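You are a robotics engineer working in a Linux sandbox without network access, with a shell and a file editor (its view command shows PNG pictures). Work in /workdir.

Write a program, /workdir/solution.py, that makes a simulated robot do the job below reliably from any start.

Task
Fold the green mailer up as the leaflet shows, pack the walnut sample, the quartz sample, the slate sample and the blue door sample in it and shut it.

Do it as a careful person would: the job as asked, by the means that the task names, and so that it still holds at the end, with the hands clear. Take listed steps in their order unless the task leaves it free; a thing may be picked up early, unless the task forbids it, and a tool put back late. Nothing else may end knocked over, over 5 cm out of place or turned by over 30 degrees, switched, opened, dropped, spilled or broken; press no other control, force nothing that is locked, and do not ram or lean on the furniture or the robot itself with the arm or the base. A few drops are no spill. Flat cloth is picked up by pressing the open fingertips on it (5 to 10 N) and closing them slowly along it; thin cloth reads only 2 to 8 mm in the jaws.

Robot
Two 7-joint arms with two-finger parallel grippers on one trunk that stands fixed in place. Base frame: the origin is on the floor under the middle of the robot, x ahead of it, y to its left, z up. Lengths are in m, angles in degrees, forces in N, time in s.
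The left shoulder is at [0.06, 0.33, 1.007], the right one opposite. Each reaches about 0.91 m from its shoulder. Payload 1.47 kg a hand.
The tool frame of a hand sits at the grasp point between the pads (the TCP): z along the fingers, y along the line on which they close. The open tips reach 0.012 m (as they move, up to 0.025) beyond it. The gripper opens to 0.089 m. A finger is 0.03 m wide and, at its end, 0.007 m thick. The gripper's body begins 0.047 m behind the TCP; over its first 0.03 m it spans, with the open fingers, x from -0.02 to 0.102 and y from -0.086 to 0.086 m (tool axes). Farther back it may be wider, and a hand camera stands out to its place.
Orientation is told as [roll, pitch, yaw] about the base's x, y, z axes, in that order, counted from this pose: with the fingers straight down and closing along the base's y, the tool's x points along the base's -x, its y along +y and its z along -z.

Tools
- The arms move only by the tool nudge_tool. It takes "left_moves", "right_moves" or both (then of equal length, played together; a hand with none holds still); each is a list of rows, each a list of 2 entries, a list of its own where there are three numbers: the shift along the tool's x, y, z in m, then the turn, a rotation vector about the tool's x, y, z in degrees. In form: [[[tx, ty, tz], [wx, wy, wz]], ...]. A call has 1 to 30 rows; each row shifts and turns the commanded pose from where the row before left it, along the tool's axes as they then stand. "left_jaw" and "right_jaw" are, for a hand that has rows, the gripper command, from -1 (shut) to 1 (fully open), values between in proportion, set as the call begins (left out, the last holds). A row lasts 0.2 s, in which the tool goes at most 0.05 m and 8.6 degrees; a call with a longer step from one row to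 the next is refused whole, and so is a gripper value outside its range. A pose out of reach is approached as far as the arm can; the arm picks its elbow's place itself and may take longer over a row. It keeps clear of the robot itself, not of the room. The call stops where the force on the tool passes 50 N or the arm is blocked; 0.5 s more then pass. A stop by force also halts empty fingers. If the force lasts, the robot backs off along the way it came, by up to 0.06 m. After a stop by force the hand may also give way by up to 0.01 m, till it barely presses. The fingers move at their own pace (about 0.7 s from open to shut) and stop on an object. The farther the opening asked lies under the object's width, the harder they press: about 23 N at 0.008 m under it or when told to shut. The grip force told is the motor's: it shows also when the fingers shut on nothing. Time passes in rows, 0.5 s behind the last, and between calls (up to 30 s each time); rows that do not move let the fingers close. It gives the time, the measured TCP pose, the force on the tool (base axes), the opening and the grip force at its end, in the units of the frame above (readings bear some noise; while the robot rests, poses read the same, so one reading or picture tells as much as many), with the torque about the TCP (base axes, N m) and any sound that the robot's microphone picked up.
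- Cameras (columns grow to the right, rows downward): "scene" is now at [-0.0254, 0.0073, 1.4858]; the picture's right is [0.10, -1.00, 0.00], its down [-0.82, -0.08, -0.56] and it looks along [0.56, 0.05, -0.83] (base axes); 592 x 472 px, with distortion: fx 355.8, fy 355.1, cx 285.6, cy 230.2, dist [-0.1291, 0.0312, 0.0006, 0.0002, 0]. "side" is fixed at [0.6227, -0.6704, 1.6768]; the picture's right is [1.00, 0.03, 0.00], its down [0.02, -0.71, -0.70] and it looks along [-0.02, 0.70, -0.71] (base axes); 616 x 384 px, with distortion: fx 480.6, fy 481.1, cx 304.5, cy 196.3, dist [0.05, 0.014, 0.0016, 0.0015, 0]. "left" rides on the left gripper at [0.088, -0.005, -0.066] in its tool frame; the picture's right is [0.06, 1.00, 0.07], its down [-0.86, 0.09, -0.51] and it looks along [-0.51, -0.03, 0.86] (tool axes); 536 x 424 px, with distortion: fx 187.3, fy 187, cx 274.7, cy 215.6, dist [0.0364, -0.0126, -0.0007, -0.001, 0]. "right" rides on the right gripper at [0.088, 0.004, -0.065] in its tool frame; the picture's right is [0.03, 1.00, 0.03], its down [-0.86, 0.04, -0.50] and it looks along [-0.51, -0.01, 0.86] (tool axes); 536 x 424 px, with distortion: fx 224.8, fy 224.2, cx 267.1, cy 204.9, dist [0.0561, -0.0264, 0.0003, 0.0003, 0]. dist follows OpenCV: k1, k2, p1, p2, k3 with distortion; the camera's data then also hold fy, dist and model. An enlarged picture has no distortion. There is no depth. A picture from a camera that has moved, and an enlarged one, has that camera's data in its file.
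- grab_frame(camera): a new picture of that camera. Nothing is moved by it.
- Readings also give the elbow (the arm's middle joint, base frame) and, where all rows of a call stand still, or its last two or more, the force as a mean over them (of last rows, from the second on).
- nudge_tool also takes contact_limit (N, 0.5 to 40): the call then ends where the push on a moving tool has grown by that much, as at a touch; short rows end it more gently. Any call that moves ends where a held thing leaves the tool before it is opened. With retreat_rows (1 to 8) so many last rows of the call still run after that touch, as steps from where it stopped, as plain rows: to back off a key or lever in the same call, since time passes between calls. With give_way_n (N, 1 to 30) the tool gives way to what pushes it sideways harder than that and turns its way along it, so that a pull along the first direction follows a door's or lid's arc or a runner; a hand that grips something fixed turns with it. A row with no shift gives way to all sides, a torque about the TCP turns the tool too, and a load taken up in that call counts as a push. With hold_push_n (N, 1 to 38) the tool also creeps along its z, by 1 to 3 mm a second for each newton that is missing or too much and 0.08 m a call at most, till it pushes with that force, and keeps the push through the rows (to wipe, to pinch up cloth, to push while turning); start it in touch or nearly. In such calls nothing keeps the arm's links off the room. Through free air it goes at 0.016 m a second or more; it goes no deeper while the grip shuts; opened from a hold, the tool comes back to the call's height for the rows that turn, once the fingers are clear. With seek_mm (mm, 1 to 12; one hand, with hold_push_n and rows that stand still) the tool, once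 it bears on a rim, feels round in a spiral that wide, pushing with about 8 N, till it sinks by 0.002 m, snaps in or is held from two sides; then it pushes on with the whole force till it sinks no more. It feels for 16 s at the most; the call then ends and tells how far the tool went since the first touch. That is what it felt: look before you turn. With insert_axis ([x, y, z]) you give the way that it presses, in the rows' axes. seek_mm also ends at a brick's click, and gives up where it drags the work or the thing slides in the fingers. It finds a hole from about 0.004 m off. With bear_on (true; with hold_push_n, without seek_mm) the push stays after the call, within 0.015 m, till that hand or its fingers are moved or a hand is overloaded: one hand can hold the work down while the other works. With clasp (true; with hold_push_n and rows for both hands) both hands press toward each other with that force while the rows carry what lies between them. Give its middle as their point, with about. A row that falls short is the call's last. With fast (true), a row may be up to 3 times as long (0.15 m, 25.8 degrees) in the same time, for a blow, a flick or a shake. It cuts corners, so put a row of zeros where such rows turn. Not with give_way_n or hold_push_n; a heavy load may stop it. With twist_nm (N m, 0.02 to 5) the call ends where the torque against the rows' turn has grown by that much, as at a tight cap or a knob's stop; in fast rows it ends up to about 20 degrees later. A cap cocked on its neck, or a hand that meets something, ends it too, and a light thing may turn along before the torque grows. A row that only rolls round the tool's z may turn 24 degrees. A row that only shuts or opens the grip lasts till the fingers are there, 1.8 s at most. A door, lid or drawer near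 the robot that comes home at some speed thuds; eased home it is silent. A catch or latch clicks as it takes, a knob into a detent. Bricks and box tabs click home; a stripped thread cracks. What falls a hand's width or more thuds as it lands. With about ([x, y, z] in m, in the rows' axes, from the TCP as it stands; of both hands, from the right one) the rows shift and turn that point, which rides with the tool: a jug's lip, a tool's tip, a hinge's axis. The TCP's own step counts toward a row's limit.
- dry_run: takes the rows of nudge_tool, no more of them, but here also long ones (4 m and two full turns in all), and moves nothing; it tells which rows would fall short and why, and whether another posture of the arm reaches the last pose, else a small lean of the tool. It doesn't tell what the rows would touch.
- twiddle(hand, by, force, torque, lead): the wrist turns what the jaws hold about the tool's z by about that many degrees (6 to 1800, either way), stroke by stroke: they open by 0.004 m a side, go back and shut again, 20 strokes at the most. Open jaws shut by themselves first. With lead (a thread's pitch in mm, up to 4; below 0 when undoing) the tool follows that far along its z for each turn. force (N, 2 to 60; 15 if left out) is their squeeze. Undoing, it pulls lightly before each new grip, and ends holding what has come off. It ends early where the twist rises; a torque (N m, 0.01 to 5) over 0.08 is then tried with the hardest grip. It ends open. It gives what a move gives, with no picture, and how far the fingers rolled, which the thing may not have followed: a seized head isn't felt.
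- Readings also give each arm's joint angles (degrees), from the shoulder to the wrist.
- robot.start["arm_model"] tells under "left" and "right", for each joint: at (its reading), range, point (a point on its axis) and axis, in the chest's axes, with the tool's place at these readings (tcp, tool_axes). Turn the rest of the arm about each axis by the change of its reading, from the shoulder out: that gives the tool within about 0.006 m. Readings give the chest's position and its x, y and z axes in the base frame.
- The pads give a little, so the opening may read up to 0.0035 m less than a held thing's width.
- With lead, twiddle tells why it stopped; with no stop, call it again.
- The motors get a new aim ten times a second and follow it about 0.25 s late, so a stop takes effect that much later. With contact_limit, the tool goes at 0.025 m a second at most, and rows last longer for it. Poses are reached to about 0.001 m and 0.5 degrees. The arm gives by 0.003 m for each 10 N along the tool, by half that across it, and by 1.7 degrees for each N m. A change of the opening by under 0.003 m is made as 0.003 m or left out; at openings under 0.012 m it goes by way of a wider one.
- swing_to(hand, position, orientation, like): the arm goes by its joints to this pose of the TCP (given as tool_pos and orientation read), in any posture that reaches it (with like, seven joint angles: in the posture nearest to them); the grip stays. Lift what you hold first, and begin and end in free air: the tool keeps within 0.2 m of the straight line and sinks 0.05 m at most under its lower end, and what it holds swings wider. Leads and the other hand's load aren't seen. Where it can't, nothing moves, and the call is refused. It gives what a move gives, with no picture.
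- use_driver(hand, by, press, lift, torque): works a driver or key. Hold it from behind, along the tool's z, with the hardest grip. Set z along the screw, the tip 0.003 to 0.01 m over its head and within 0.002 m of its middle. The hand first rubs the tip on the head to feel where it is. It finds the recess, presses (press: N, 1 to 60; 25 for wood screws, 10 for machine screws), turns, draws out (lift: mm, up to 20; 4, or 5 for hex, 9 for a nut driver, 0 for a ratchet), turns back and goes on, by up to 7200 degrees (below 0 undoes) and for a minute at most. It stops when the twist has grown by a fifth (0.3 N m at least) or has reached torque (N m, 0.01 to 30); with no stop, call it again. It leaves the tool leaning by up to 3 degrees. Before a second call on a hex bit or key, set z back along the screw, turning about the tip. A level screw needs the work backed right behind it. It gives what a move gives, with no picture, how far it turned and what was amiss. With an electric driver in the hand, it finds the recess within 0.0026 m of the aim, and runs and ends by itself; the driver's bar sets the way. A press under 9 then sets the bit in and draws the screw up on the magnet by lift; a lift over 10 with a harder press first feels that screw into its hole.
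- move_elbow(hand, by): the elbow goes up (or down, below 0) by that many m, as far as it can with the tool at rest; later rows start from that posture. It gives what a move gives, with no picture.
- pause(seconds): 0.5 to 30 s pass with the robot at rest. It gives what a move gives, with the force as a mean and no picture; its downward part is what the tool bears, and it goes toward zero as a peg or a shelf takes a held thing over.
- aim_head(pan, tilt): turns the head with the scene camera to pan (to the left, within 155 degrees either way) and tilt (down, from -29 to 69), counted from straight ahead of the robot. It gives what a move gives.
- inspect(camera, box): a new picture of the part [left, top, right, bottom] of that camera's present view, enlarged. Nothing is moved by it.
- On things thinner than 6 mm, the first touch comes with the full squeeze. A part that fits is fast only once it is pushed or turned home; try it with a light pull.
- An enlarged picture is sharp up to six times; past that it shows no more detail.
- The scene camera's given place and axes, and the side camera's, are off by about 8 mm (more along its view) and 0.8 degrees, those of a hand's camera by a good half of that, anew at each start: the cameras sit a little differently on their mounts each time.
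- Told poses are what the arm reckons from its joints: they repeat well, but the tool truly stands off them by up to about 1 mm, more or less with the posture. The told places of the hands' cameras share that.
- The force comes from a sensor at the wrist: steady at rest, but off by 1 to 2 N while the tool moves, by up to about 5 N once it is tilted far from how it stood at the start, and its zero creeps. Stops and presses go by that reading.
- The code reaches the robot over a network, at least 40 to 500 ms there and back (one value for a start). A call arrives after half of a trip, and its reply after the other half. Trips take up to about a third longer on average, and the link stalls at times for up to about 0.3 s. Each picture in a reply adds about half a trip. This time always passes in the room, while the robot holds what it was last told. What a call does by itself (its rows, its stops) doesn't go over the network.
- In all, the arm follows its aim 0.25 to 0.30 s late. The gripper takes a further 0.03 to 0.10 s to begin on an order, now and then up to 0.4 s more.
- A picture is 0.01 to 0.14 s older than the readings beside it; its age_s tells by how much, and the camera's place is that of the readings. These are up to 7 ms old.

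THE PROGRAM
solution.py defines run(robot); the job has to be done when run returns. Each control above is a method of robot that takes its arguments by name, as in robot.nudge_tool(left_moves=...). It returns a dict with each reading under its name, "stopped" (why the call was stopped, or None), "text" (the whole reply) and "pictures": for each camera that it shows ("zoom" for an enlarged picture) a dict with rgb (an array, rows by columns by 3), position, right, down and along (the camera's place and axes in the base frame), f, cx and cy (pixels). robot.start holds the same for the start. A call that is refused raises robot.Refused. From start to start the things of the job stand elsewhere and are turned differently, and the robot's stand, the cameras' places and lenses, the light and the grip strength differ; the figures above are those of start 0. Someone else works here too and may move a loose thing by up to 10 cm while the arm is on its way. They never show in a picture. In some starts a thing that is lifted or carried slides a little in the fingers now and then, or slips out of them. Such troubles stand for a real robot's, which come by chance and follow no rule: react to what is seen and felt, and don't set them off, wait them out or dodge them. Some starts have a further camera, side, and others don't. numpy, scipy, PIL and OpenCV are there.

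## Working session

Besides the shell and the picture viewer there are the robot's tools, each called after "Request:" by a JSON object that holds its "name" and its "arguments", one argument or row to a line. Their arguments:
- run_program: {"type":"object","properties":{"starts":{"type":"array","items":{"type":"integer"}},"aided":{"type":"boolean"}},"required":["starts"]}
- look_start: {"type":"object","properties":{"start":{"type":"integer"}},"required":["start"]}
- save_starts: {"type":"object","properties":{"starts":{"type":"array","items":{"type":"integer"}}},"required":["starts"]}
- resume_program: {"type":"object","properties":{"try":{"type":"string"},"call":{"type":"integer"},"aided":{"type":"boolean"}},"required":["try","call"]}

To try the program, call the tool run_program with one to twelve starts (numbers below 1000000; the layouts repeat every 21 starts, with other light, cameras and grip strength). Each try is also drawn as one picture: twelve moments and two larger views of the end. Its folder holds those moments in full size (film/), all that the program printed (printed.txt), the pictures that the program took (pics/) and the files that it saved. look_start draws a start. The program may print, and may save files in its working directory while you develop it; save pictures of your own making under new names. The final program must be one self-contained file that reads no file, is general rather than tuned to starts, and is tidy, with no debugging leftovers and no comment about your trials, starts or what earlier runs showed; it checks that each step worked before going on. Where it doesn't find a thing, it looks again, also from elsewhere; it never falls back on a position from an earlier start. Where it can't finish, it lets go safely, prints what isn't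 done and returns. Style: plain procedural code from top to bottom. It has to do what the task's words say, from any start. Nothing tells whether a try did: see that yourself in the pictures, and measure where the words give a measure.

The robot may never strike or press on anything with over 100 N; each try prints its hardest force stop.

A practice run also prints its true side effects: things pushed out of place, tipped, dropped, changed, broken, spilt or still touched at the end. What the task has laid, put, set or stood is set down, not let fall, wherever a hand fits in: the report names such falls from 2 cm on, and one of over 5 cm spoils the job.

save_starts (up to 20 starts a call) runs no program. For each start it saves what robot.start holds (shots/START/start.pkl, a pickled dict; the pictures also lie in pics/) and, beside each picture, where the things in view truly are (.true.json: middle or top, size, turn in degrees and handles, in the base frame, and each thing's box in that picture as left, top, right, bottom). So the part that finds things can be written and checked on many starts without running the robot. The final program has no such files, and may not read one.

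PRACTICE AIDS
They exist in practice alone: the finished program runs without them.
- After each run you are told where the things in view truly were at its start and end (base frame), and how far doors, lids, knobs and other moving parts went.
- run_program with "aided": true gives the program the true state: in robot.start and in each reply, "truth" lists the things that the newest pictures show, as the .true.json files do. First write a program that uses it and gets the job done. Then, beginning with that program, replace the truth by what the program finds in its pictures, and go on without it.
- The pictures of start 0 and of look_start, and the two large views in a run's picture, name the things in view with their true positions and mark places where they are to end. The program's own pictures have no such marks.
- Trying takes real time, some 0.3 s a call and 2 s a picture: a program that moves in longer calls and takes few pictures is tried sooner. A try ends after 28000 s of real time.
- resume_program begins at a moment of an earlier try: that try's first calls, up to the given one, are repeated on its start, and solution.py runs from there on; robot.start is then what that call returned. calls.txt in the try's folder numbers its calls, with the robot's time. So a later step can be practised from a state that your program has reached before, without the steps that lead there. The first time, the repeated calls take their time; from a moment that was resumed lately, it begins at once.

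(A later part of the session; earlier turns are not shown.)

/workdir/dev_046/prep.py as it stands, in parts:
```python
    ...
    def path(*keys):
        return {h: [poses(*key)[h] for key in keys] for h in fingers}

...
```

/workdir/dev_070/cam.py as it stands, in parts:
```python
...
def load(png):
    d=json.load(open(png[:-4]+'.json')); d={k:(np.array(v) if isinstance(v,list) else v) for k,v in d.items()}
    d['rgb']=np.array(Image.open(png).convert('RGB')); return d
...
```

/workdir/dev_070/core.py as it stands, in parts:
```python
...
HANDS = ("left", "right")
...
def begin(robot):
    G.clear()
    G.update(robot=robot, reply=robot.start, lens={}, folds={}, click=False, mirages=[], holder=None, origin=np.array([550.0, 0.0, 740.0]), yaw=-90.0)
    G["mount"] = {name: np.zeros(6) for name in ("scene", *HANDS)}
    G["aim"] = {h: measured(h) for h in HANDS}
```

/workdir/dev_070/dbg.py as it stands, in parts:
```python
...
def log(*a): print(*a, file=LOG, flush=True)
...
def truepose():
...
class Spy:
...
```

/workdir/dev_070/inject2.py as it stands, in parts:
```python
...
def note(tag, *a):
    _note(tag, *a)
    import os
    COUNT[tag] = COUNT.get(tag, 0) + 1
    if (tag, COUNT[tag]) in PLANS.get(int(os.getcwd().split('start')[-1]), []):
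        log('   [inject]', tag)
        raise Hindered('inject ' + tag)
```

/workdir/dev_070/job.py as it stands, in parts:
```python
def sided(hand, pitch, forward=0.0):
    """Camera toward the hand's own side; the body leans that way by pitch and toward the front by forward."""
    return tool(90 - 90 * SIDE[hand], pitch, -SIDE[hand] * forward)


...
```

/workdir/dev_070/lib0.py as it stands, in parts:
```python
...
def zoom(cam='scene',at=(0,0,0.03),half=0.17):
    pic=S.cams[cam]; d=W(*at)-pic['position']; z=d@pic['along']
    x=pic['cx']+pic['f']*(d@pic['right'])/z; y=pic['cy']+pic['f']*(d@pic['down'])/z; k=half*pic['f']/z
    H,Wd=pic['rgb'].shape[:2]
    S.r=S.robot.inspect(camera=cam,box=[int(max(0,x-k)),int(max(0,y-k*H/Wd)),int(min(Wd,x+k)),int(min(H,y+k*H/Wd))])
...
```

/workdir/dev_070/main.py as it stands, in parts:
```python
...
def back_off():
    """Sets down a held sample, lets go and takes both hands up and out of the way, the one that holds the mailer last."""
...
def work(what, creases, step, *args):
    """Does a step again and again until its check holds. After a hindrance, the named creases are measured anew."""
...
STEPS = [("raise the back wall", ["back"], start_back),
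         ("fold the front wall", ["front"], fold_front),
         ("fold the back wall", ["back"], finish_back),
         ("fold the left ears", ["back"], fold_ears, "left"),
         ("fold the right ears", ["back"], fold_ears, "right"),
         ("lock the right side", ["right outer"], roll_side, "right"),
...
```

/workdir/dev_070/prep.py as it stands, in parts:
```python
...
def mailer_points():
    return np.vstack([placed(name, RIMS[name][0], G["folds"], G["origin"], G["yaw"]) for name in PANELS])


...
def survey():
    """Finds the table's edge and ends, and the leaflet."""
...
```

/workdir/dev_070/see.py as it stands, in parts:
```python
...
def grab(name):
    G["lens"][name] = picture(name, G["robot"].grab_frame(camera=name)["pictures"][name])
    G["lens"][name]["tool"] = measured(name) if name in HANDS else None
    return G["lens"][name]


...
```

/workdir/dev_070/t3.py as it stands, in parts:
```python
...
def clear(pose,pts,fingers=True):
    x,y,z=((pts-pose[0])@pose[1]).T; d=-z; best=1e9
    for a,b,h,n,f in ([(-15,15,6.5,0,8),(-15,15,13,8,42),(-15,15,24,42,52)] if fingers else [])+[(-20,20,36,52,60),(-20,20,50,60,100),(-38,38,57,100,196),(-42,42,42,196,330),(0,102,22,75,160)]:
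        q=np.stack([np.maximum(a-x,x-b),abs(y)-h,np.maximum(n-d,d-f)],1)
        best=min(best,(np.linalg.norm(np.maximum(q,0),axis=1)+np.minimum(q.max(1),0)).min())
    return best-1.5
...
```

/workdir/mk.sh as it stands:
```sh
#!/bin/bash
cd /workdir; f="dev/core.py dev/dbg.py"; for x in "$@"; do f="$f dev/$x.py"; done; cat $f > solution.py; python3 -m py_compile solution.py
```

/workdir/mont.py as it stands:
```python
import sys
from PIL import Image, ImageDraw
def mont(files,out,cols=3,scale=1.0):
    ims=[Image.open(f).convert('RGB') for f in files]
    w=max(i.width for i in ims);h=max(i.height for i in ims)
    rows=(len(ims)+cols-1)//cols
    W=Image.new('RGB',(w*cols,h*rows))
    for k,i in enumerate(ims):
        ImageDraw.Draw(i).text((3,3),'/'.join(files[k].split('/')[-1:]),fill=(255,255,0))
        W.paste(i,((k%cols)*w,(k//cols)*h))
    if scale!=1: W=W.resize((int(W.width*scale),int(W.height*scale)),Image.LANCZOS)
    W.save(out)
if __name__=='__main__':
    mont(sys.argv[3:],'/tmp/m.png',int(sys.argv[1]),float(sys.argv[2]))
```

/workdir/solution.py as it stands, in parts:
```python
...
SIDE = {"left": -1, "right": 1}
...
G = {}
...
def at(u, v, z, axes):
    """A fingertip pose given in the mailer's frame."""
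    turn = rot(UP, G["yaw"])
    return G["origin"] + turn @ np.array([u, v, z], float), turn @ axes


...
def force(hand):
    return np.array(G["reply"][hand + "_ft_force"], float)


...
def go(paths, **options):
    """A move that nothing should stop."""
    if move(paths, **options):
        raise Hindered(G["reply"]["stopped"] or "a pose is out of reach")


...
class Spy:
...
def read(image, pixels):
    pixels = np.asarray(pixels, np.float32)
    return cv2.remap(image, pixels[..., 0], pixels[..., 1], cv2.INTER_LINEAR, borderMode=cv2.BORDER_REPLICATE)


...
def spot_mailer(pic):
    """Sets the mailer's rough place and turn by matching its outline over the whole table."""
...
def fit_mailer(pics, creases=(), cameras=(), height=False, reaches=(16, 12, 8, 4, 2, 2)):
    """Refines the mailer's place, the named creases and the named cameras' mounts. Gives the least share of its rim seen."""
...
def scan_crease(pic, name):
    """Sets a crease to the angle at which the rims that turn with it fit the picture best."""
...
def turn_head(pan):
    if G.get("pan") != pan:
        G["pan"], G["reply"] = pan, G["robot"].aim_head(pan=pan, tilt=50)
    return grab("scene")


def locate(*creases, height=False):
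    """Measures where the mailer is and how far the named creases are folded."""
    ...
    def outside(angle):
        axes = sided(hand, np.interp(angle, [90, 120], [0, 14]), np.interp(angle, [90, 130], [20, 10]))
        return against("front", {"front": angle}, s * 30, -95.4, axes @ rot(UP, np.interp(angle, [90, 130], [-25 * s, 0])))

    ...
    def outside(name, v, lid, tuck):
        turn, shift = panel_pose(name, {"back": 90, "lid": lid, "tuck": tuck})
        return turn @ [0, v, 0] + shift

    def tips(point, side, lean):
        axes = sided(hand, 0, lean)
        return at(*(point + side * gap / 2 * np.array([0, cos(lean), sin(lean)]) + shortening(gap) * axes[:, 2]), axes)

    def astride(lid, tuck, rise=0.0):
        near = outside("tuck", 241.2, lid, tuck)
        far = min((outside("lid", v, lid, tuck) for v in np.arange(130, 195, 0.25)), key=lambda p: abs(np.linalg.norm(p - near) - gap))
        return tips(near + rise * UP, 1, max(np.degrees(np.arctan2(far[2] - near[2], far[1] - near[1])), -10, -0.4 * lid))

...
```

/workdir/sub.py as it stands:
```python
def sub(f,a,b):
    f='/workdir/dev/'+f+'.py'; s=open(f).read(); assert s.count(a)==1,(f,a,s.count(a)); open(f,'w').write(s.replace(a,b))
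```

Request:
{"name": "resume_program", "arguments": {
  "try": "070_start309",
  "call": 416,
  "aided": true
}}

```text
start 309: the program ran to its end; ended at 971 s after 6 calls; force stops 0; side effects: sample mailer flap is still touched; picture: runs/072_start309/film.png
truly, at the start (base frame, m): green mailer middle [0.539, 0.171, 0.75], turned -92.0 degrees; walnut sample middle [0.72, -0.092, 0.756], turned -120.0 degrees; green mailer inside top [0.543, 0.171, 0.751], turned -92.0 degrees; quartz sample middle [0.576, 0.484, 0.756], turned -173.0 degrees; slate sample middle [0.369, 0.389, 0.756], turned -170.0 degrees; blue door sample middle [0.811, -0.029, 0.756], turned -64.0 degrees; green mailer right inner wall middle [0.532, -0.02, 0.75], turned to -0.0 degrees (shut 90.0, open 0.0); green mailer right wall top middle [0.533, 0.011, 0.75], turned to -0.0 degrees (shut 90.0, open 0.0); green mailer right front ear middle [0.456, 0.056, 0.75], turned to -0.0 degrees (shut 90.0, open 0.0); green mailer right outer wall middle [0.534, 0.043, 0.75], turned to -0.0 degrees (shut 90.0, open 0.0); green mailer right back ear middle [0.614, 0.05, 0.75], turned to 0.0 degrees (shut 90.0, open 0.0); green mailer left inner wall middle [0.546, 0.362, 0.75], turned to -0.0 degrees (shut 90.0, open 0.0); green mailer left wall top middle [0.545, 0.33, 0.75], turned to -0.0 degrees (shut 90.0, open 0.0); green mailer front wall middle [0.459, 0.174, 0.75], turned to 0.0 degrees (shut 90.0, open 0.0); green mailer left outer wall middle [0.544, 0.298, 0.75], turned to -0.0 degrees (shut 90.0, open 0.0); green mailer left front ear middle [0.464, 0.291, 0.75], turned to -0.0 degrees (shut 90.0, open 0.0)
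truly, at the end (base frame, m): green mailer middle [0.523, 0.032, 0.75], turned -91.0 degrees; walnut sample middle [0.549, -0.007, 0.759], turned -91.0 degrees; green mailer inside top [0.527, 0.032, 0.751], turned -91.0 degrees; quartz sample middle [0.502, 0.069, 0.759], turned 88.0 degrees; slate sample middle [0.503, -0.003, 0.759], turned 89.0 degrees; blue door sample middle [0.552, 0.066, 0.759], turned 88.0 degrees; green mailer tuck flap middle [0.519, 0.032, 0.885], turned to 109.4 degrees (shut 90.0, open 0.0); green mailer lid middle [0.556, 0.031, 0.854], turned to 19.6 degrees (shut 90.0, open 0.0); green mailer left lid wing middle [0.538, 0.118, 0.847], turned to 89.9 degrees (shut 90.0, open 0.0); green mailer right lid wing middle [0.534, -0.055, 0.847], turned to 91.3 degrees (shut 90.0, open 0.0); green mailer front wall middle [0.471, 0.033, 0.778], turned to 90.1 degrees (shut 90.0, open 0.0); green mailer back wall middle [0.574, 0.031, 0.779], turned to 90.7 degrees (shut 90.0, open 0.0); green mailer left wall top middle [0.525, 0.127, 0.807], turned to 94.0 degrees (shut 90.0, open 0.0); green mailer right wall top middle [0.521, -0.063, 0.807], turned to 94.0 degrees (shut 90.0, open 0.0); green mailer left inner wall middle [0.525, 0.123, 0.779], turned to 85.2 degrees (shut 90.0, open 0.0); green mailer right inner wall middle [0.521, -0.06, 0.779], turned to 85.3 degrees (shut 90.0, open 0.0)
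truly, parts that move: green mailer right inner wall turns from 90 (shut) to 0 (open) degrees: -0 at the start, -0 to 109 on the way, 85.3 at the end; green mailer right wall top turns from 90 (shut) to 0 (open) degrees: -0 at the start, -0 to 94.2 on the way, 94 at the end; green mailer right front ear turns from 90 (shut) to 0 (open) degrees: -0 at the start, -27.9 to 145.4 on the way, 89.4 at the end; green mailer right outer wall turns from 90 (shut) to 0 (open) degrees: -0 at the start, -0 to 91.2 on the way, 89.5 at the end; green mailer right back ear turns from 90 (shut) to 0 (open) degrees: 0 at the start, -24.3 to 141.9 on the way, 89.4 at the end; green mailer left inner wall turns from 90 (shut) to 0 (open) degrees: -0 at the start, -0 to 108.3 on the way, 85.2 at the end; green mailer left wall top turns from 90 (shut) to 0 (open) degrees: -0 at the start, -0 to 99.9 on the way, 94 at the end; green mailer front wall turns from 90 (shut) to 0 (open) degrees: 0 at the start, -2.5 to 147 on the way, 90.1 at the end
```

```bash
cd /workdir && cat runs/072*/log.txt; python3 mont.py 3 0.8 runs/072_start309/now_*.png
```

```text
 allow a turn about the tool's z of: [330.0, -50.0]
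chest position: [-0.0004, 0.0001, 1.0069]
chest axes: [[1.0, 0.0, 0.0005], [0.0, 1.0, -0.0001], [-0.0005, 0.0001, 1.0]]
head pan, tilt: [-0.1, 50.1]
#1 now l -0.8,-6.5,106.0 e 0.0,0.0,0.0 F -3.9,-4.8,17.2 w50.4 r 288.2,-30.5,150.1 e 0.0,0.0,0.0 F 0.2,-0.6,-0.2 B=91 F=90 Lin=85 Lwg=90 Ltop=94 lid=19 Rin=85 Rwg=91 Rtop=94 T=110 |0.0,0.0,0.0,0.0
   q left 11,20,24,109,-11,52,130
   q right -28,-5,30,131,22,55,80
#3 scene B=91 F=90 Lin=85 Lwg=90 Ltop=94 lid=19 Rin=85 Rwg=91 Rtop=94 T=110 |0.0,0.0,0.0,0.0
#4 left B=91 F=90 Lin=85 Lwg=90 Ltop=94 lid=20 Rin=85 Rwg=91 Rtop=94 T=110 |0.0,0.0,0.0,0.0
#6 right B=91 F=90 Lin=85 Lwg=90 Ltop=94 lid=20 Rin=85 Rwg=91 Rtop=94 T=110 |0.0,0.0,0.0,0.0
```

View /tmp/m.png

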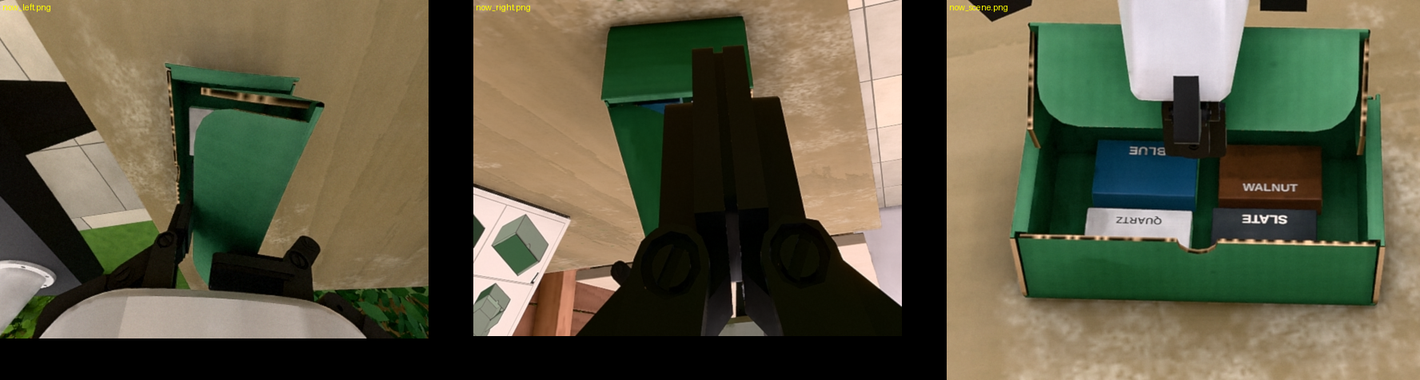

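```bash
cd /workdir && python3 - <<'E'
import glob,re,numpy as np
for f in sorted(glob.glob('runs/0[4-6]*/log.txt')):
    L=[l for l in open(f) if re.match(r'#\d+ lid [lr] ',l)]
    if len(L)<10: continue
    F=[np.linalg.norm([float(x) for x in re.search(r' F (\S+)',l).group(1).split(',')]) for l in L]
    W=[float(re.search(r' w([\d.]+)',l).group(1)) for l in L]
    print(f[5:-8],len(L),'maxF %.1f at %d'%(max(F),np.argmax(F)),'first %.1f'%F[0],'maxW %.1f'%max(W))
E
```

```text
046_start10 16 maxF 7.5 at 6 first 1.4 maxW 46.7
047_start2 16 maxF 7.3 at 11 first 0.9 maxW 46.8
055_start11 16 maxF 8.8 at 7 first 1.8 maxW 46.7
055_start13 16 maxF 13.3 at 14 first 0.7 maxW 49.3
055_start3 27 maxF 28.0 at 26 first 0.9 maxW 47.9
055_start7 16 maxF 14.0 at 15 first 0.7 maxW 48.9
058_start14 16 maxF 10.5 at 7 first 1.5 maxW 47.3
058_start15 16 maxF 9.0 at 7 first 0.9 maxW 46.9
058_start16 31 maxF 26.3 at 14 first 0.7 maxW 52.1
058_start4 16 maxF 9.5 at 14 first 1.5 maxW 48.0
058_start5 16 maxF 17.0 at 15 first 0.5 maxW 52.4
058_start8 16 maxF 9.2 at 7 first 0.7 maxW 47.2
058_start9 16 maxF 16.4 at 15 first 0.3 maxW 50.8
059_start17 16 maxF 7.3 at 6 first 2.1 maxW 46.5
059_start19 16 maxF 7.4 at 5 first 0.9 maxW 46.7
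059_start20 16 maxF 7.2 at 5 first 1.7 maxW 46.7
059_start21 16 maxF 6.3 at 6 first 1.4 maxW 46.7
059_start22 16 maxF 6.9 at 11 first 1.6 maxW 47.3
059_start23 16 maxF 7.8 at 11 first 1.6 maxW 46.9
059_start27 16 maxF 9.4 at 14 first 1.5 maxW 48.0
059_start33 16 maxF 7.8 at 11 first 1.6 maxW 46.7
061_start24 16 maxF 6.1 at 5 first 1.1 maxW 46.1
061_start26 16 maxF 8.3 at 6 first 1.7 maxW 47.2
061_start28 16 maxF 7.1 at 6 first 1.2 maxW 46.7
061_start31 16 maxF 7.4 at 13 first 1.3 maxW 46.7
061_start32 16 maxF 6.1 at 5 first 1.1 maxW 46.4
061_start34 16 maxF 7.7 at 6 first 0.8 maxW 46.7
061_start36 16 maxF 5.5 at 5 first 0.9 maxW 46.8
069_start200 19 maxF 6.8 at 9 first 1.1 maxW 46.8
069_start201 24 maxF 7.4 at 5 first 1.0 maxW 46.4
069_start203 13 maxF 6.7 at 6 first 1.2 maxW 46.8
069_start204 16 maxF 7.5 at 7 first 0.5 maxW 46.8
069_start205 22 maxF 6.9 at 12 first 1.8 maxW 46.7
069_start206 16 maxF 6.1 at 6 first 1.0 maxW 46.8
069_start207 26 maxF 7.6 at 6 first 2.0 maxW 46.4
```

```bash
cd /workdir && for r in 058_start5 058_start9 055_start7 058_start16 059_start27; do echo $r; grep -A45 "== shut" runs/$r/log.txt | grep -E " (lid|home) [lr] |HIND|stopped" | tail -n +9 | head -11 | cut -c1-170; done
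```

```text
058_start5
#393 lid l 1.2,-10.9,95.6 e 1.2,2.9,6.8 F 0.9,-1.7,7.8 w46.8 Lwg=87 lid=40 Rwg=87 T=119 |0.2,-2.7,0.4,-0.1
#394 lid l 1.2,-14.7,87.5 e 1.2,2.1,4.3 F 1.4,1.0,4.3 w46.8 Lwg=88 lid=48 Rwg=88 T=119 |0.2,-2.7,0.4,-0.1
#395 lid l 0.4,-19.2,80.6 e 0.4,1.7,2.6 F 0.8,0.5,2.5 w46.4 Lwg=88 lid=55 Rwg=88 T=119 |-0.1,-4.1,0.4,-0.2
#396 lid l 0.9,-19.7,78.5 e 0.9,1.2,5.2 F -0.8,-2.1,5.3 w46.4 Lwg=88 lid=59 Rwg=88 T=117 |-0.1,-3.1,0.4,-0.2
#397 lid l 1.3,-22.2,73.8 e 1.3,1.2,4.9 F -0.6,-1.8,6.4 w46.8 Lwg=88 lid=67 Rwg=88 T=111 |0.1,-1.7,0.4,-0.1
#398 lid l 1.3,-22.9,72.1 e 1.3,2.2,7.4 F -0.5,-3.3,9.1 w47.6 Lwg=88 lid=72 Rwg=88 T=111 |0.1,-1.4,0.4,-0.1
#399 lid l 1.5,-21.3,72.0 e 1.5,4.3,11.1 F -2.8,-2.3,15.3 w50.4 Lwg=88 lid=73 Rwg=88 T=108 |0.4,-0.7,0.4,0.1
#400 lid l 1.4,-20.9,69.6 e 1.4,4.7,11.6 F -3.3,-4.1,16.2 w52.4 Lwg=88 lid=75 Rwg=88 T=108 |0.4,-0.7,0.4,0.1
   [401 nudge_tool] stopped in row 4 (left hand): the held thing left the tool; the commanded pose is now the measured one
#403 home l -0.3,-37.8,57.1 e -0.3,0.2,2.1 F -1.4,-1.9,5.2 Lwg=89 lid=92 Rwg=89 T=88 |-0.2,-0.8,0.4,-0.1
058_start9
#418 lid l 1.7,-12.9,94.2 e 1.7,1.0,5.3 F -0.8,-2.3,6.6 w46.4 Lwg=88 lid=43 Rwg=88 T=118 |0.2,-2.8,1.2,-0.8
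#419 lid l 1.6,-15.1,87.0 e 1.6,1.6,3.8 F -0.2,-0.2,4.4 w46.4 Lwg=88 lid=49 Rwg=88 T=119 |0.2,-2.8,1.2,-0.8
#420 lid l 0.7,-19.6,80.1 e 0.7,1.3,2.1 F 0.8,2.4,3.1 w46.8 Lwg=88 lid=55 Rwg=88 T=118 |-0.4,-4.2,1.2,-0.2
#421 lid l 1.0,-20.6,77.6 e 1.0,0.3,4.3 F -0.1,-2.1,7.1 w46.4 Lwg=88 lid=60 Rwg=88 T=115 |-0.1,-3.2,1.2,-0.2
#422 lid l 1.3,-22.5,74.1 e 1.3,0.9,5.2 F -1.6,-2.1,7.5 w47.2 Lwg=88 lid=67 Rwg=88 T=111 |-0.2,-1.8,1.2,-0.2
#423 lid l 1.3,-23.5,70.1 e 1.3,1.6,5.4 F -1.9,-3.2,9.1 w47.2 Lwg=88 lid=74 Rwg=88 T=106 |-0.2,-0.2,1.2,-0.2
#424 lid l 1.5,-22.7,70.2 e 1.5,2.9,9.3 F -3.0,-3.9,14.2 w49.7 Lwg=89 lid=76 Rwg=89 T=104 |-0.2,-0.2,1.2,-0.2
#425 lid l 1.5,-21.7,69.0 e 1.5,3.9,11.0 F -3.1,-4.1,15.6 w50.8 Lwg=89 lid=77 Rwg=89 T=104 |-0.2,-0.2,1.2,-0.2
   [426 nudge_tool] stopped in row 4 (left hand): the held thing left the tool; the commanded pose is now the measured one
#428 home l 0.2,-38.1,56.9 e 0.2,-0.1,1.9 F -1.4,-1.9,5.3 Lwg=89 lid=92 Rwg=89 T=88 |-0.2,-0.5,1.2,-0.2
055_start7
#434 lid r 0.7,-12.8,93.7 e 0.7,1.0,4.9 F 1.0,-1.7,7.9 w46.7 Lin=82 Lwg=96 Ltop=67 lid=44 Rwg=88 T=116 |-0.4,-1.6,0.3,0.3
#435 lid r 0.6,-15.6,87.0 e 0.6,1.1,3.7 F 0.3,0.6,5.1 w46.7 Lin=82 Lwg=100 Ltop=67 lid=50 Rwg=88 T=116 |-0.4,-1.6,0.3,0.3
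#436 lid r 1.0,-19.9,80.1 e 1.0,1.0,2.1 F -1.2,1.6,3.1 w46.4 Lin=81 Lwg=105 Ltop=67 lid=57 Rwg=88 T=115 |-0.0,-2.3,0.3,-0.1
#437 lid r 0.1,-20.7,77.7 e 0.1,0.2,4.4 F 0.5,-2.2,7.5 w46.4 Lin=81 Lwg=108 Ltop=68 lid=62 Rwg=88 T=110 |-0.8,-0.3,0.3,-0.3
#438 lid r 0.3,-23.1,73.5 e 0.3,0.4,4.6 F 0.5,-2.5,7.6 w46.4 Lin=81 Lwg=111 Ltop=68 lid=69 Rwg=88 T=104 |-0.4,0.7,0.3,-0.1
   [439 nudge_tool] stopped in row 1 (right hand): the held thing left the tool; the commanded pose is now the measured one
#440 lid r -0.2,-23.7,68.4 e -0.2,1.4,3.8 F 1.6,-2.5,7.6 w46.7 Lin=82 Lwg=112 Ltop=70 lid=77 Rwg=89 T=100 |-0.5,2.4,0.3,0.3
#441 lid r -0.5,-23.3,67.5 e -0.5,2.3,6.6 F 2.4,-3.1,10.4 w48.3 Lin=84 Lwg=109 Ltop=73 lid=80 Rwg=89 T=99 |-0.8,2.4,0.3,-0.1
#442 lid r -0.4,-22.8,66.0 e -0.4,2.9,8.0 F 1.9,-3.6,13.4 w48.9 Lwg=107 Ltop=74 lid=81 Rwg=89 T=97 |-0.8,2.4,0.3,-0.1
   [443 nudge_tool] stopped in row 4 (right hand): the held thing left the tool; the commanded pose is now the measured one
#445 home r -0.3,-37.8,56.8 e -0.3,0.2,1.8 F 1.0,-1.6,4.5 Lwg=108 Ltop=76 lid=92 Rwg=89 T=88 |-0.5,2.4,0.3,0.3
058_start16
#426 lid r -0.1,-8.7,95.9 e -0.1,5.1,7.1 F -1.4,4.2,8.6 w46.8 Lwg=86 lid=34 Rwg=85 T=126 |-0.1,-7.8,0.4,-0.2
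#427 lid r 0.2,-11.5,91.7 e 0.2,5.3,8.4 F -0.8,4.2,10.1 w47.3 Lwg=86 lid=34 Rwg=85 T=128 |0.2,-12.1,0.4,0.3
#428 lid r -0.4,-15.0,87.3 e -0.4,5.9,9.3 F -1.1,5.6,9.6 w47.7 Lwg=86 lid=34 Rwg=86 T=127 |-0.4,-17.8,0.4,-0.3
#429 lid r -0.3,-14.5,84.0 e -0.3,6.4,10.8 F 0.1,4.3,12.4 w48.1 Lwg=86 lid=34 Rwg=86 T=130 |-0.1,-19.8,0.4,-0.3
#430 lid r -0.1,-14.0,82.3 e -0.1,9.5,13.4 F 0.4,7.0,16.2 w48.7 Lwg=86 lid=34 Rwg=86 T=132 |-0.1,-20.1,0.4,-0.3
#431 lid r -0.7,-19.1,77.2 e -0.7,6.0,12.6 F 2.6,-1.5,17.9 w48.7 Lwg=88 lid=49 Rwg=88 T=136 |-0.1,-20.1,0.4,-0.3
#432 lid r -0.7,-17.2,78.7 e -0.7,8.4,17.8 F 5.7,-1.2,25.6 w52.1 Lwg=88 lid=46 Rwg=88 T=136 |-0.1,-20.1,0.4,-0.3
HINDERED the lid is caught
#443 lid r -0.1,6.5,149.0 e -0.1,-0.1,-0.5 F -0.6,0.1,-0.1 w45.1 Lwg=85 lid=18 Rwg=84 T=74 |-0.1,-0.2,0.4,0.1
#444 lid r 0.2,7.4,138.6 e 0.2,-0.7,0.1 F -1.3,-0.5,1.1 w45.1 Lwg=85 lid=19 Rwg=84 T=89 |-0.1,-0.2,0.4,0.1
#445 lid r 0.6,9.6,133.5 e 0.6,-0.7,0.2 F -0.6,-1.0,1.1 w45.1 Lwg=85 lid=20 Rwg=84 T=98 |-0.1,-0.2,0.4,0.1
059_start27
#419 lid l 0.4,-13.4,92.5 e 0.4,0.4,3.7 F -1.4,-1.1,5.0 w46.9 Lwg=89 lid=46 Rwg=88 T=114 |-1.5,-0.3,-0.3,-0.0
#420 lid l 0.5,-16.2,85.6 e 0.5,0.5,2.3 F 0.5,0.6,3.0 w46.4 Lwg=89 lid=52 Rwg=88 T=114 |-1.5,-0.3,-0.3,-0.0
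#421 lid l 0.3,-21.2,80.0 e 0.3,-0.3,2.0 F 0.4,0.9,2.7 w46.4 Lwg=89 lid=58 Rwg=88 T=112 |-1.5,-1.3,-0.3,-0.0
#422 lid l 0.4,-21.9,76.5 e 0.4,-1.0,3.2 F -1.5,-2.3,5.9 w46.0 Lwg=89 lid=65 Rwg=88 T=105 |-1.2,1.7,0.7,0.5
   [423 nudge_tool] stopped in row 1 (left hand): the held thing left the tool; the commanded pose is now the measured one
#424 lid l 0.3,-23.2,70.9 e 0.3,0.2,2.1 F -1.7,-1.9,4.3 w46.0 Lwg=89 lid=73 Rwg=88 T=102 |-1.2,1.7,-0.3,0.5
#425 lid l 0.6,-24.0,66.8 e 0.6,1.1,2.2 F -1.4,-2.3,5.2 w46.4 Lwg=89 lid=79 Rwg=89 T=98 |-0.9,2.3,-0.3,0.5
#426 lid l 0.5,-23.3,66.5 e 0.5,2.3,5.6 F -2.1,-3.2,8.6 w48.0 Lwg=89 lid=81 Rwg=89 T=97 |-0.6,2.4,-0.3,-0.0
#427 lid l 0.5,-24.4,62.8 e 0.5,1.2,4.8 F -0.8,-0.8,5.1 w46.9 Lwg=89 lid=86 Rwg=89 T=94 |-0.6,2.4,-0.3,-0.0
   [428 nudge_tool] stopped in row 1 (left hand): the held thing left the tool; the commanded pose is now the measured one
#430 home l 0.7,-38.3,57.1 e 0.7,-0.3,2.1 F -0.5,-1.9,4.4 Lwg=89 lid=92 Rwg=89 T=88 |-0.6,2.4,-0.3,-0.0
```

```bash
cd /workdir && python3 - <<'E'
from sub import sub
sub('prep','''    for pan in (None, 0, 20, -20):
        if pan is not None:
            G["folds"] = dict(expected)
            spot_mailer(turn_head(pan))
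''','''    guesses = [expected] + [{**expected, name: angle} for name in creases[:1] for angle in (45, 0, 90)]
    for pan, guess in [(None, expected)] + [(pan, guess) for pan in (0, 20, -20) for guess in guesses]:
        if pan is not None:
            G["folds"] = dict(guess)
            spot_mailer(turn_head(pan))
''')
sub('see','for angle in range(-21, 130, 3):','for angle in range(-21, 94 if name == "lid" else 130, 3):')
sub('fold','''        for pose in [astride(max(lid, min(first, 54)), tuck) for lid, tuck in folding] + [tips(outside("lid", 164, lid, 0), -1, lean) for lid, lean in closing]:
''','''        path = [(astride(max(lid, min(first, 54)), tuck), 12) for lid, tuck in folding]
        for pose, most in path + [(tips(outside("lid", 164, lid, 0), -1, lean), 20) for lid, lean in closing]:
''')
sub('fold','if np.linalg.norm(force(hand)) > 20:','if np.linalg.norm(force(hand) - zero) > most:')
sub('fold','''    go({hand: at(SIDE[hand] * 200, 20, 230, axes)}, jaws={hand: gap})
    if first < 75:
''','''    go({hand: at(SIDE[hand] * 200, 20, 230, axes)}, jaws={hand: gap})
    zero = force(hand)
    if first < 75:
''')
sub('fold','''    G["folds"].update(lid=89, tuck=90)
    locate()
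''','''    G["folds"].update(lid=89, tuck=90)
    locate("lid")
''')
E
./mk.sh model see prep fold main && cp solution.py /tmp/lib_now.py && cat > /tmp/t_shut.py <<'E'
import sys,glob,pickle,re,os
sys.path.insert(0,'/tmp'); os.chdir('/tmp')
from lib_now import *
import lib_now as L
for f in sorted(glob.glob('/workdir/runs/0[56]*/log.txt')):
    lines=open(f).read().split('\n')
    for i,l in enumerate(lines):
        if re.match(r'#\d+ check ',l) and 'locate' in lines[i+1]:
            n=int(lines[i+1].split()[0][1:]); d=os.path.dirname(f)
            try: a=pickle.load(open(f'{d}/{n:04d}_locate.pkl','rb')); b=pickle.load(open(f'{d}/{n+1:04d}_locate.pkl','rb'))
            except Exception as e: print(d,e); continue
            G.clear(); G.update(a['G']); o=G['origin'].copy(); G['folds'].update(lid=89,tuck=90)
            pic=dict(a['pics'][0]); pic['rgb']=pic['rgb'].astype(np.float32)
            fit_mailer([pic], reaches=(30, 24, 16, 12, 8, 4)); scan_crease(pic,'lid'); s=G['folds']['lid']
            seen=fit_mailer([pic],['lid','tuck','left wing','right wing'],reaches=(8,6,4,2,2)); l2=G['folds']['lid']
            p2=dict(b['pics'][0]); p2['rgb']=p2['rgb'].astype(np.float32); scan_crease(p2,'lid')
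            print(d[14:],'scan',s,'fit %.0f seen %.2f'%(l2,seen),(G['origin']-o)[:2].round(1),'hand',G['folds']['lid'],'was',b['G']['folds']['lid'],re.search(r'lid=\d+',l).group(0) if 'lid=' in l else 0)
E
python3 /tmp/t_shut.py
```

```text
/workdir/runs/055_start11 [Errno 2] No such file or directory: '/workdir/runs/055_start11/0453_locate.pkl'
055_start13 scan 93 fit 94 seen 0.83 [ 0. -0.] hand 90 was 90 lid=92
055_start7 scan 45 fit 45 seen 0.91 [-0. -0.] hand 90 was 90 lid=92
058_start14 scan 42 fit 42 seen 0.91 [-0.1  1.2] hand 90 was 90 lid=92
058_start15 scan 42 fit 41 seen 0.89 [-0.1  0. ] hand 90 was 90 lid=92
058_start16 scan 93 fit 95 seen 0.73 [0. 0.] hand 90 was 90 lid=92
058_start4 scan 45 fit 45 seen 0.90 [-0.1 -1.2] hand 90 was 90 lid=92
058_start5 scan 42 fit 42 seen 0.91 [-0.1  0. ] hand 90 was 90 lid=92
058_start8 scan 45 fit 44 seen 0.90 [-0.  0.] hand 90 was 90 lid=92
058_start9 scan 42 fit 42 seen 0.89 [ 0. -0.] hand 90 was 90 lid=92
059_start17 scan 42 fit 42 seen 0.90 [-0. -0.] hand 90 was 90 lid=92
059_start19 scan 42 fit 42 seen 0.89 [-0.1 -0. ] hand 90 was 90 lid=92
059_start20 scan 45 fit 44 seen 0.78 [-0.1  0. ] hand 90 was 90 lid=92
/workdir/runs/059_start21 [Errno 2] No such file or directory: '/workdir/runs/059_start21/0442_locate.pkl'
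/workdir/runs/059_start22 [Errno 2] No such file or directory: '/workdir/runs/059_start22/0438_locate.pkl'
059_start23 scan 42 fit 42 seen 0.90 [-0.  -0.1] hand 90 was 90 lid=92
059_start27 scan 45 fit 45 seen 0.91 [-0.  0.] hand 90 was 90 lid=92
059_start33 scan 45 fit 44 seen 0.81 [-0.1  0. ] hand 90 was 90 lid=92
061_start24 scan 45 fit 45 seen 0.89 [-0.1 -0.1] hand 90 was 90 lid=92
061_start26 scan 42 fit 43 seen 0.89 [ 0. -0.] hand 90 was 90 lid=92
061_start28 scan 45 fit 44 seen 0.79 [-0.1  0. ] hand 90 was 90 lid=92
061_start31 scan 42 fit 42 seen 0.90 [-0.1 -0. ] hand 90 was 90 lid=92
061_start32 scan 42 fit 41 seen 0.85 [-0.  0.] hand 90 was 90 lid=92
061_start34 scan 45 fit 45 seen 0.90 [-0.   1.2] hand 90 was 90 lid=92
061_start36 scan 42 fit 42 seen 0.88 [-0.1  0. ] hand 90 was 90 lid=92
069_start200 scan 42 fit 43 seen 0.90 [-0.  0.] hand 90 was 90 lid=92
069_start201 scan 45 fit 45 seen 0.90 [-0. -0.] hand 90 was 90 lid=92
069_start203 scan 42 fit 42 seen 0.88 [-0.1 -0. ] hand 90 was 90 lid=92
069_start204 scan 42 fit 43 seen 0.89 [-0.1 -0.9] hand 90 was 90 lid=92
069_start205 scan 42 fit 42 seen 0.90 [-0.2 -0.9] hand 90 was 90 lid=92
069_start206 scan 45 fit 43 seen 0.90 [-0.1  0.4] hand 90 was 90 lid=92
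069_start207 scan -15 fit -15 seen 0.87 [0. 0.] hand 87 was 87 lid=92
```

```bash
cd /workdir && grep -h -E "^#[0-9]+ home " runs/0[56]*/log.txt | awk '{print $4,$8}' | tr '\n' ';'; python3 - <<'E'
from sub import sub
sub('fold','''def shut_lid():''','''def view_lid(hand):
    """Measures how far the lid is shut. The head can't tell half shut from shut, so a hand looks from the side."""
    go({hand: at(SIDE[hand] * 210, 0, 100, sided(hand, 30))}, jaws={hand: 89}, wait=10)
    note("check", hand)
    locate("lid")
    pic = zoom(hand, mailer_points(), 30)
    scan_crease(pic, "lid")
    note("locate", pic, 1.0, ["lid"])


def shut_lid():''')
sub('fold','''    go({hand: [at(0, -38, 120, axes), at(SIDE[hand] * 210, 0, 100, sided(hand, 30))]}, jaws={hand: 89}, wait=10)
    note("check", hand)
    G["folds"].update(lid=89, tuck=90)
    locate("lid")
    pic = zoom(hand, mailer_points(), 30)
    scan_crease(pic, "lid")
    note("locate", pic, 1.0, ["lid"])
    return height < 61 and G["folds"]["lid"] > 82''','''    go({hand: at(0, -38, 120, axes)})
    G["folds"].update(lid=89, tuck=90)
    view_lid(hand)
    return 55.4 < height < 61 and G["folds"]["lid"] > 82''')
sub('fold','''    axes, first = sided(hand, 0), max(G["folds"]["lid"], 0)
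''','''    if G["folds"]["lid"] > 30:
        view_lid(hand)
    axes, first = sided(hand, 0), max(G["folds"]["lid"], 0)
''')
E
cat > dev/z1.py <<'E'

def run(robot):
    begin(Spy(robot, 0))
    try:
        grab("scene"); G["pan"] = 0
        o, y, _ = truepose()
        G["origin"], G["yaw"] = np.array([523, 32, o[2]]), -91.0
        G["folds"].update({"front": 89, "back": 89, "lid": 0, "tuck": 72, "left wing": 90, "right wing": 90})
        for h in HANDS: G["folds"].update({h + " outer": 89.5, h + " top": 94, h + " inner": 85.4, h + " front ear": 89.5, h + " back ear": 89.5})
        G["packed"] = []; G["holder"] = "left"
        note("now", *HANDS)
        back_off()
        note("off", *HANDS)
        locate("lid")
        o, y, _ = truepose()
        G["mount"]["scene"][:3] = (o - G["origin"]) @ G["lens"]["scene"]["axes"]; G["origin"] = o
        survey()
        locate("lid")
        work(*STEPS[-1])
        back_off()
        log("DONE")
    except Exception:
        log(traceback.format_exc())
E
./mk.sh model see prep fold main z1
```

```text
-0.2,-37.6,56.6 -0.4,-0.6,2.9;0.6,-38.0,56.8 0.4,-0.1,2.8;-0.3,-37.8,56.8 1.0,-1.6,4.5;0.7,-38.3,57.2 0.7,-2.2,5.5;-0.2,-37.7,57.1 -1.4,-2.2,3.5;-0.5,-37.9,56.6 0.9,-1.1,5.0;-0.5,-38.5,57.0 0.6,-2.0,3.4;-0.3,-37.8,57.1 -1.4,-1.9,5.2;0.1,-37.7,57.3 2.1,-1.4,5.4;0.2,-38.1,56.9 -1.4,-1.9,5.3;-0.7,-38.3,57.2 2.1,-2.0,6.7;0.1,-37.8,56.6 -1.0,-1.4,4.5;-0.1,-37.7,57.0 2.0,-2.2,4.9;0.0,-38.0,56.9 0.5,-2.0,3.3;0.1,-37.2,56.7 -0.4,-0.1,3.8;0.8,-37.5,56.6 -0.5,-1.8,3.4;0.7,-38.3,57.1 -0.5,-1.9,4.4;-0.4,-37.6,57.0 0.8,-0.1,3.5;-0.2,-38.4,56.8 1.0,-2.4,5.0;-0.2,-37.6,56.9 -1.8,-0.8,5.6;-0.2,-38.1,56.6 1.7,-2.2,5.2;0.2,-37.9,57.5 1.6,-1.3,5.0;0.3,-38.5,56.4 1.1,-0.6,0.5;0.2,-37.5,57.2 -1.1,-2.0,4.6;0.1,-37.9,56.9 0.0,-0.2,2.8;0.8,-38.0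,56.5 0.7,-1.9,3.4;0.2,-38.3,56.3 -0.3,0.1,3.4;0.0,-37.9,56.7 -0.6,-2.2,6.6;0.2,-37.5,57.2 -1.2,-1.1,3.4;-0.1,-38.6,57.0 -1.0,-1.0,4.0;0.0,-38.2,56.7 1.1,-1.8,5.4;-0.1,-37.9,56.8 -0.6,-1.5,3.9;-1.0,-38.2,57.0 -0.6,-0.7,2.9;-0.0,-37.8,56.1 0.6,-0.5,2.9;
```

Request:
{"name": "resume_program", "arguments": {
  "try": "070_start309",
  "call": 416,
  "aided": true
}}

```text
start 309: the program ran to its end; ended at 1202 s after 161 calls; force stops 0; side effects: none; picture: runs/073_start309/film.png
truly, at the start (base frame, m): green mailer middle [0.539, 0.171, 0.75], turned -92.0 degrees; walnut sample middle [0.72, -0.092, 0.756], turned -120.0 degrees; green mailer inside top [0.543, 0.171, 0.751], turned -92.0 degrees; quartz sample middle [0.576, 0.484, 0.756], turned -173.0 degrees; slate sample middle [0.369, 0.389, 0.756], turned -170.0 degrees; blue door sample middle [0.811, -0.029, 0.756], turned -64.0 degrees; green mailer right inner wall middle [0.532, -0.02, 0.75], turned to -0.0 degrees (shut 90.0, open 0.0); green mailer right wall top middle [0.533, 0.011, 0.75], turned to -0.0 degrees (shut 90.0, open 0.0); green mailer right front ear middle [0.456, 0.056, 0.75], turned to -0.0 degrees (shut 90.0, open 0.0); green mailer right outer wall middle [0.534, 0.043, 0.75], turned to -0.0 degrees (shut 90.0, open 0.0); green mailer right back ear middle [0.614, 0.05, 0.75], turned to 0.0 degrees (shut 90.0, open 0.0); green mailer left inner wall middle [0.546, 0.362, 0.75], turned to -0.0 degrees (shut 90.0, open 0.0); green mailer left wall top middle [0.545, 0.33, 0.75], turned to -0.0 degrees (shut 90.0, open 0.0); green mailer front wall middle [0.459, 0.174, 0.75], turned to 0.0 degrees (shut 90.0, open 0.0); green mailer left outer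 wall middle [0.544, 0.298, 0.75], turned to -0.0 degrees (shut 90.0, open 0.0); green mailer left front ear middle [0.464, 0.291, 0.75], turned to -0.0 degrees (shut 90.0, open 0.0)
truly, at the end (base frame, m): green mailer middle [0.525, 0.031, 0.75], turned -91.0 degrees; walnut sample middle [0.551, -0.007, 0.759], turned -91.0 degrees; quartz sample middle [0.503, 0.069, 0.759], turned 88.0 degrees; slate sample middle [0.504, -0.003, 0.759], turned 89.0 degrees; green mailer left wall top middle [0.528, 0.127, 0.807], turned to 94.0 degrees (shut 90.0, open 0.0); green mailer left outer wall middle [0.528, 0.13, 0.779], turned to 89.5 degrees (shut 90.0, open 0.0); green mailer left inner wall middle [0.528, 0.123, 0.779], turned to 85.3 degrees (shut 90.0, open 0.0); green mailer left lid wing middle [0.529, 0.118, 0.784], turned to 89.9 degrees (shut 90.0, open 0.0); green mailer lid middle [0.526, 0.031, 0.805], turned to 91.5 degrees (shut 90.0, open 0.0); green mailer tuck flap middle [0.476, 0.033, 0.777], turned to 88.0 degrees (shut 90.0, open 0.0); green mailer back wall middle [0.576, 0.03, 0.779], turned to 91.2 degrees (shut 90.0, open 0.0); green mailer front wall middle [0.473, 0.033, 0.778], turned to 89.3 degrees (shut 90.0, open 0.0); green mailer right lid wing middle [0.524, -0.055, 0.784], turned to 91.2 degrees (shut 90.0, open 0.0); green mailer right wall top middle [0.523, -0.064, 0.807], turned to 94.0 degrees (shut 90.0, open 0.0); green mailer right inner wall middle [0.523, -0.06, 0.779], turned to 85.3 degrees (shut 90.0, open 0.0); green mailer right outer wall middle [0.523, -0.067, 0.779], turned to 89.5 degrees (shut 90.0, open 0.0)
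truly, parts that move: green mailer right inner wall turns from 90 (shut) to 0 (open) degrees: -0 at the start, -0 to 85.3 on the way, 85.3 at the end; green mailer right wall top turns from 90 (shut) to 0 (open) degrees: -0 at the start, -0 to 94 on the way, 94 at the end; green mailer right front ear turns from 90 (shut) to 0 (open) degrees: -0 at the start, -0 to 89.4 on the way, 89.4 at the end; green mailer right outer wall turns from 90 (shut) to 0 (open) degrees: -0 at the start, -0 to 89.5 on the way, 89.5 at the end; green mailer right back ear turns from 90 (shut) to 0 (open) degrees: 0 at the start, 0 to 0 on the way, 0 at the end; green mailer left inner wall turns from 90 (shut) to 0 (open) degrees: -0 at the start, -0 to 85.3 on the way, 85.3 at the end; green mailer left wall top turns from 90 (shut) to 0 (open) degrees: -0 at the start, -0 to 94 on the way, 94 at the end; green mailer front wall turns from 90 (shut) to 0 (open) degrees: 0 at the start, 0 to 90.1 on the way, 89.3 at the end
```

Request:
{"name": "resume_program", "arguments": {
  "try": "070_start309",
  "call": 425,
  "aided": true
}}

```text
start 309: the program ran to its end; ended at 1012 s after 36 calls; force stops 0; side effects: none; picture: runs/074_start309/film.png
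truly, at the start (base frame, m): green mailer middle [0.539, 0.171, 0.75], turned -92.0 degrees; walnut sample middle [0.72, -0.092, 0.756], turned -120.0 degrees; green mailer inside top [0.543, 0.171, 0.751], turned -92.0 degrees; quartz sample middle [0.576, 0.484, 0.756], turned -173.0 degrees; slate sample middle [0.369, 0.389, 0.756], turned -170.0 degrees; blue door sample middle [0.811, -0.029, 0.756], turned -64.0 degrees; green mailer right inner wall middle [0.532, -0.02, 0.75], turned to -0.0 degrees (shut 90.0, open 0.0); green mailer right wall top middle [0.533, 0.011, 0.75], turned to -0.0 degrees (shut 90.0, open 0.0); green mailer right front ear middle [0.456, 0.056, 0.75], turned to -0.0 degrees (shut 90.0, open 0.0); green mailer right outer wall middle [0.534, 0.043, 0.75], turned to -0.0 degrees (shut 90.0, open 0.0); green mailer right back ear middle [0.614, 0.05, 0.75], turned to 0.0 degrees (shut 90.0, open 0.0); green mailer left inner wall middle [0.546, 0.362, 0.75], turned to -0.0 degrees (shut 90.0, open 0.0); green mailer left wall top middle [0.545, 0.33, 0.75], turned to -0.0 degrees (shut 90.0, open 0.0); green mailer front wall middle [0.459, 0.174, 0.75], turned to 0.0 degrees (shut 90.0, open 0.0); green mailer left outer wall middle [0.544, 0.298, 0.75], turned to -0.0 degrees (shut 90.0, open 0.0); green mailer left front ear middle [0.464, 0.291, 0.75], turned to -0.0 degrees (shut 90.0, open 0.0)
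truly, at the end (base frame, m): green mailer middle [0.597, 0.03, 0.75], turned -93.0 degrees; walnut sample middle [0.621, -0.009, 0.759], turned -92.0 degrees; green mailer inside top [0.601, 0.03, 0.751], turned -93.0 degrees; quartz sample middle [0.571, 0.068, 0.759], turned 87.0 degrees; slate sample middle [0.571, -0.004, 0.759], turned 89.0 degrees; blue door sample middle [0.625, 0.065, 0.759], turned 87.0 degrees
truly, parts that move: green mailer right inner wall turns from 90 (shut) to 0 (open) degrees: -0 at the start, -0 to 85.7 on the way, 85.7 at the end; green mailer right wall top turns from 90 (shut) to 0 (open) degrees: -0 at the start, -0 to 93.6 on the way, 93.6 at the end; green mailer right front ear turns from 90 (shut) to 0 (open) degrees: -0 at the start, -0 to -0 on the way, -0 at the end; green mailer right outer wall turns from 90 (shut) to 0 (open) degrees: -0 at the start, -0 to 89.5 on the way, 89.5 at the end; green mailer right back ear turns from 90 (shut) to 0 (open) degrees: 0 at the start, 0 to 0 on the way, 0 at the end; green mailer left inner wall turns from 90 (shut) to 0 (open) degrees: -0 at the start, -0 to 85.6 on the way, 85.6 at the end; green mailer left wall top turns from 90 (shut) to 0 (open) degrees: -0 at the start, -0 to 93.6 on the way, 93.6 at the end; green mailer front wall turns from 90 (shut) to 0 (open) degrees: 0 at the start, 0 to 90.1 on the way, 90.1 at the end
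```

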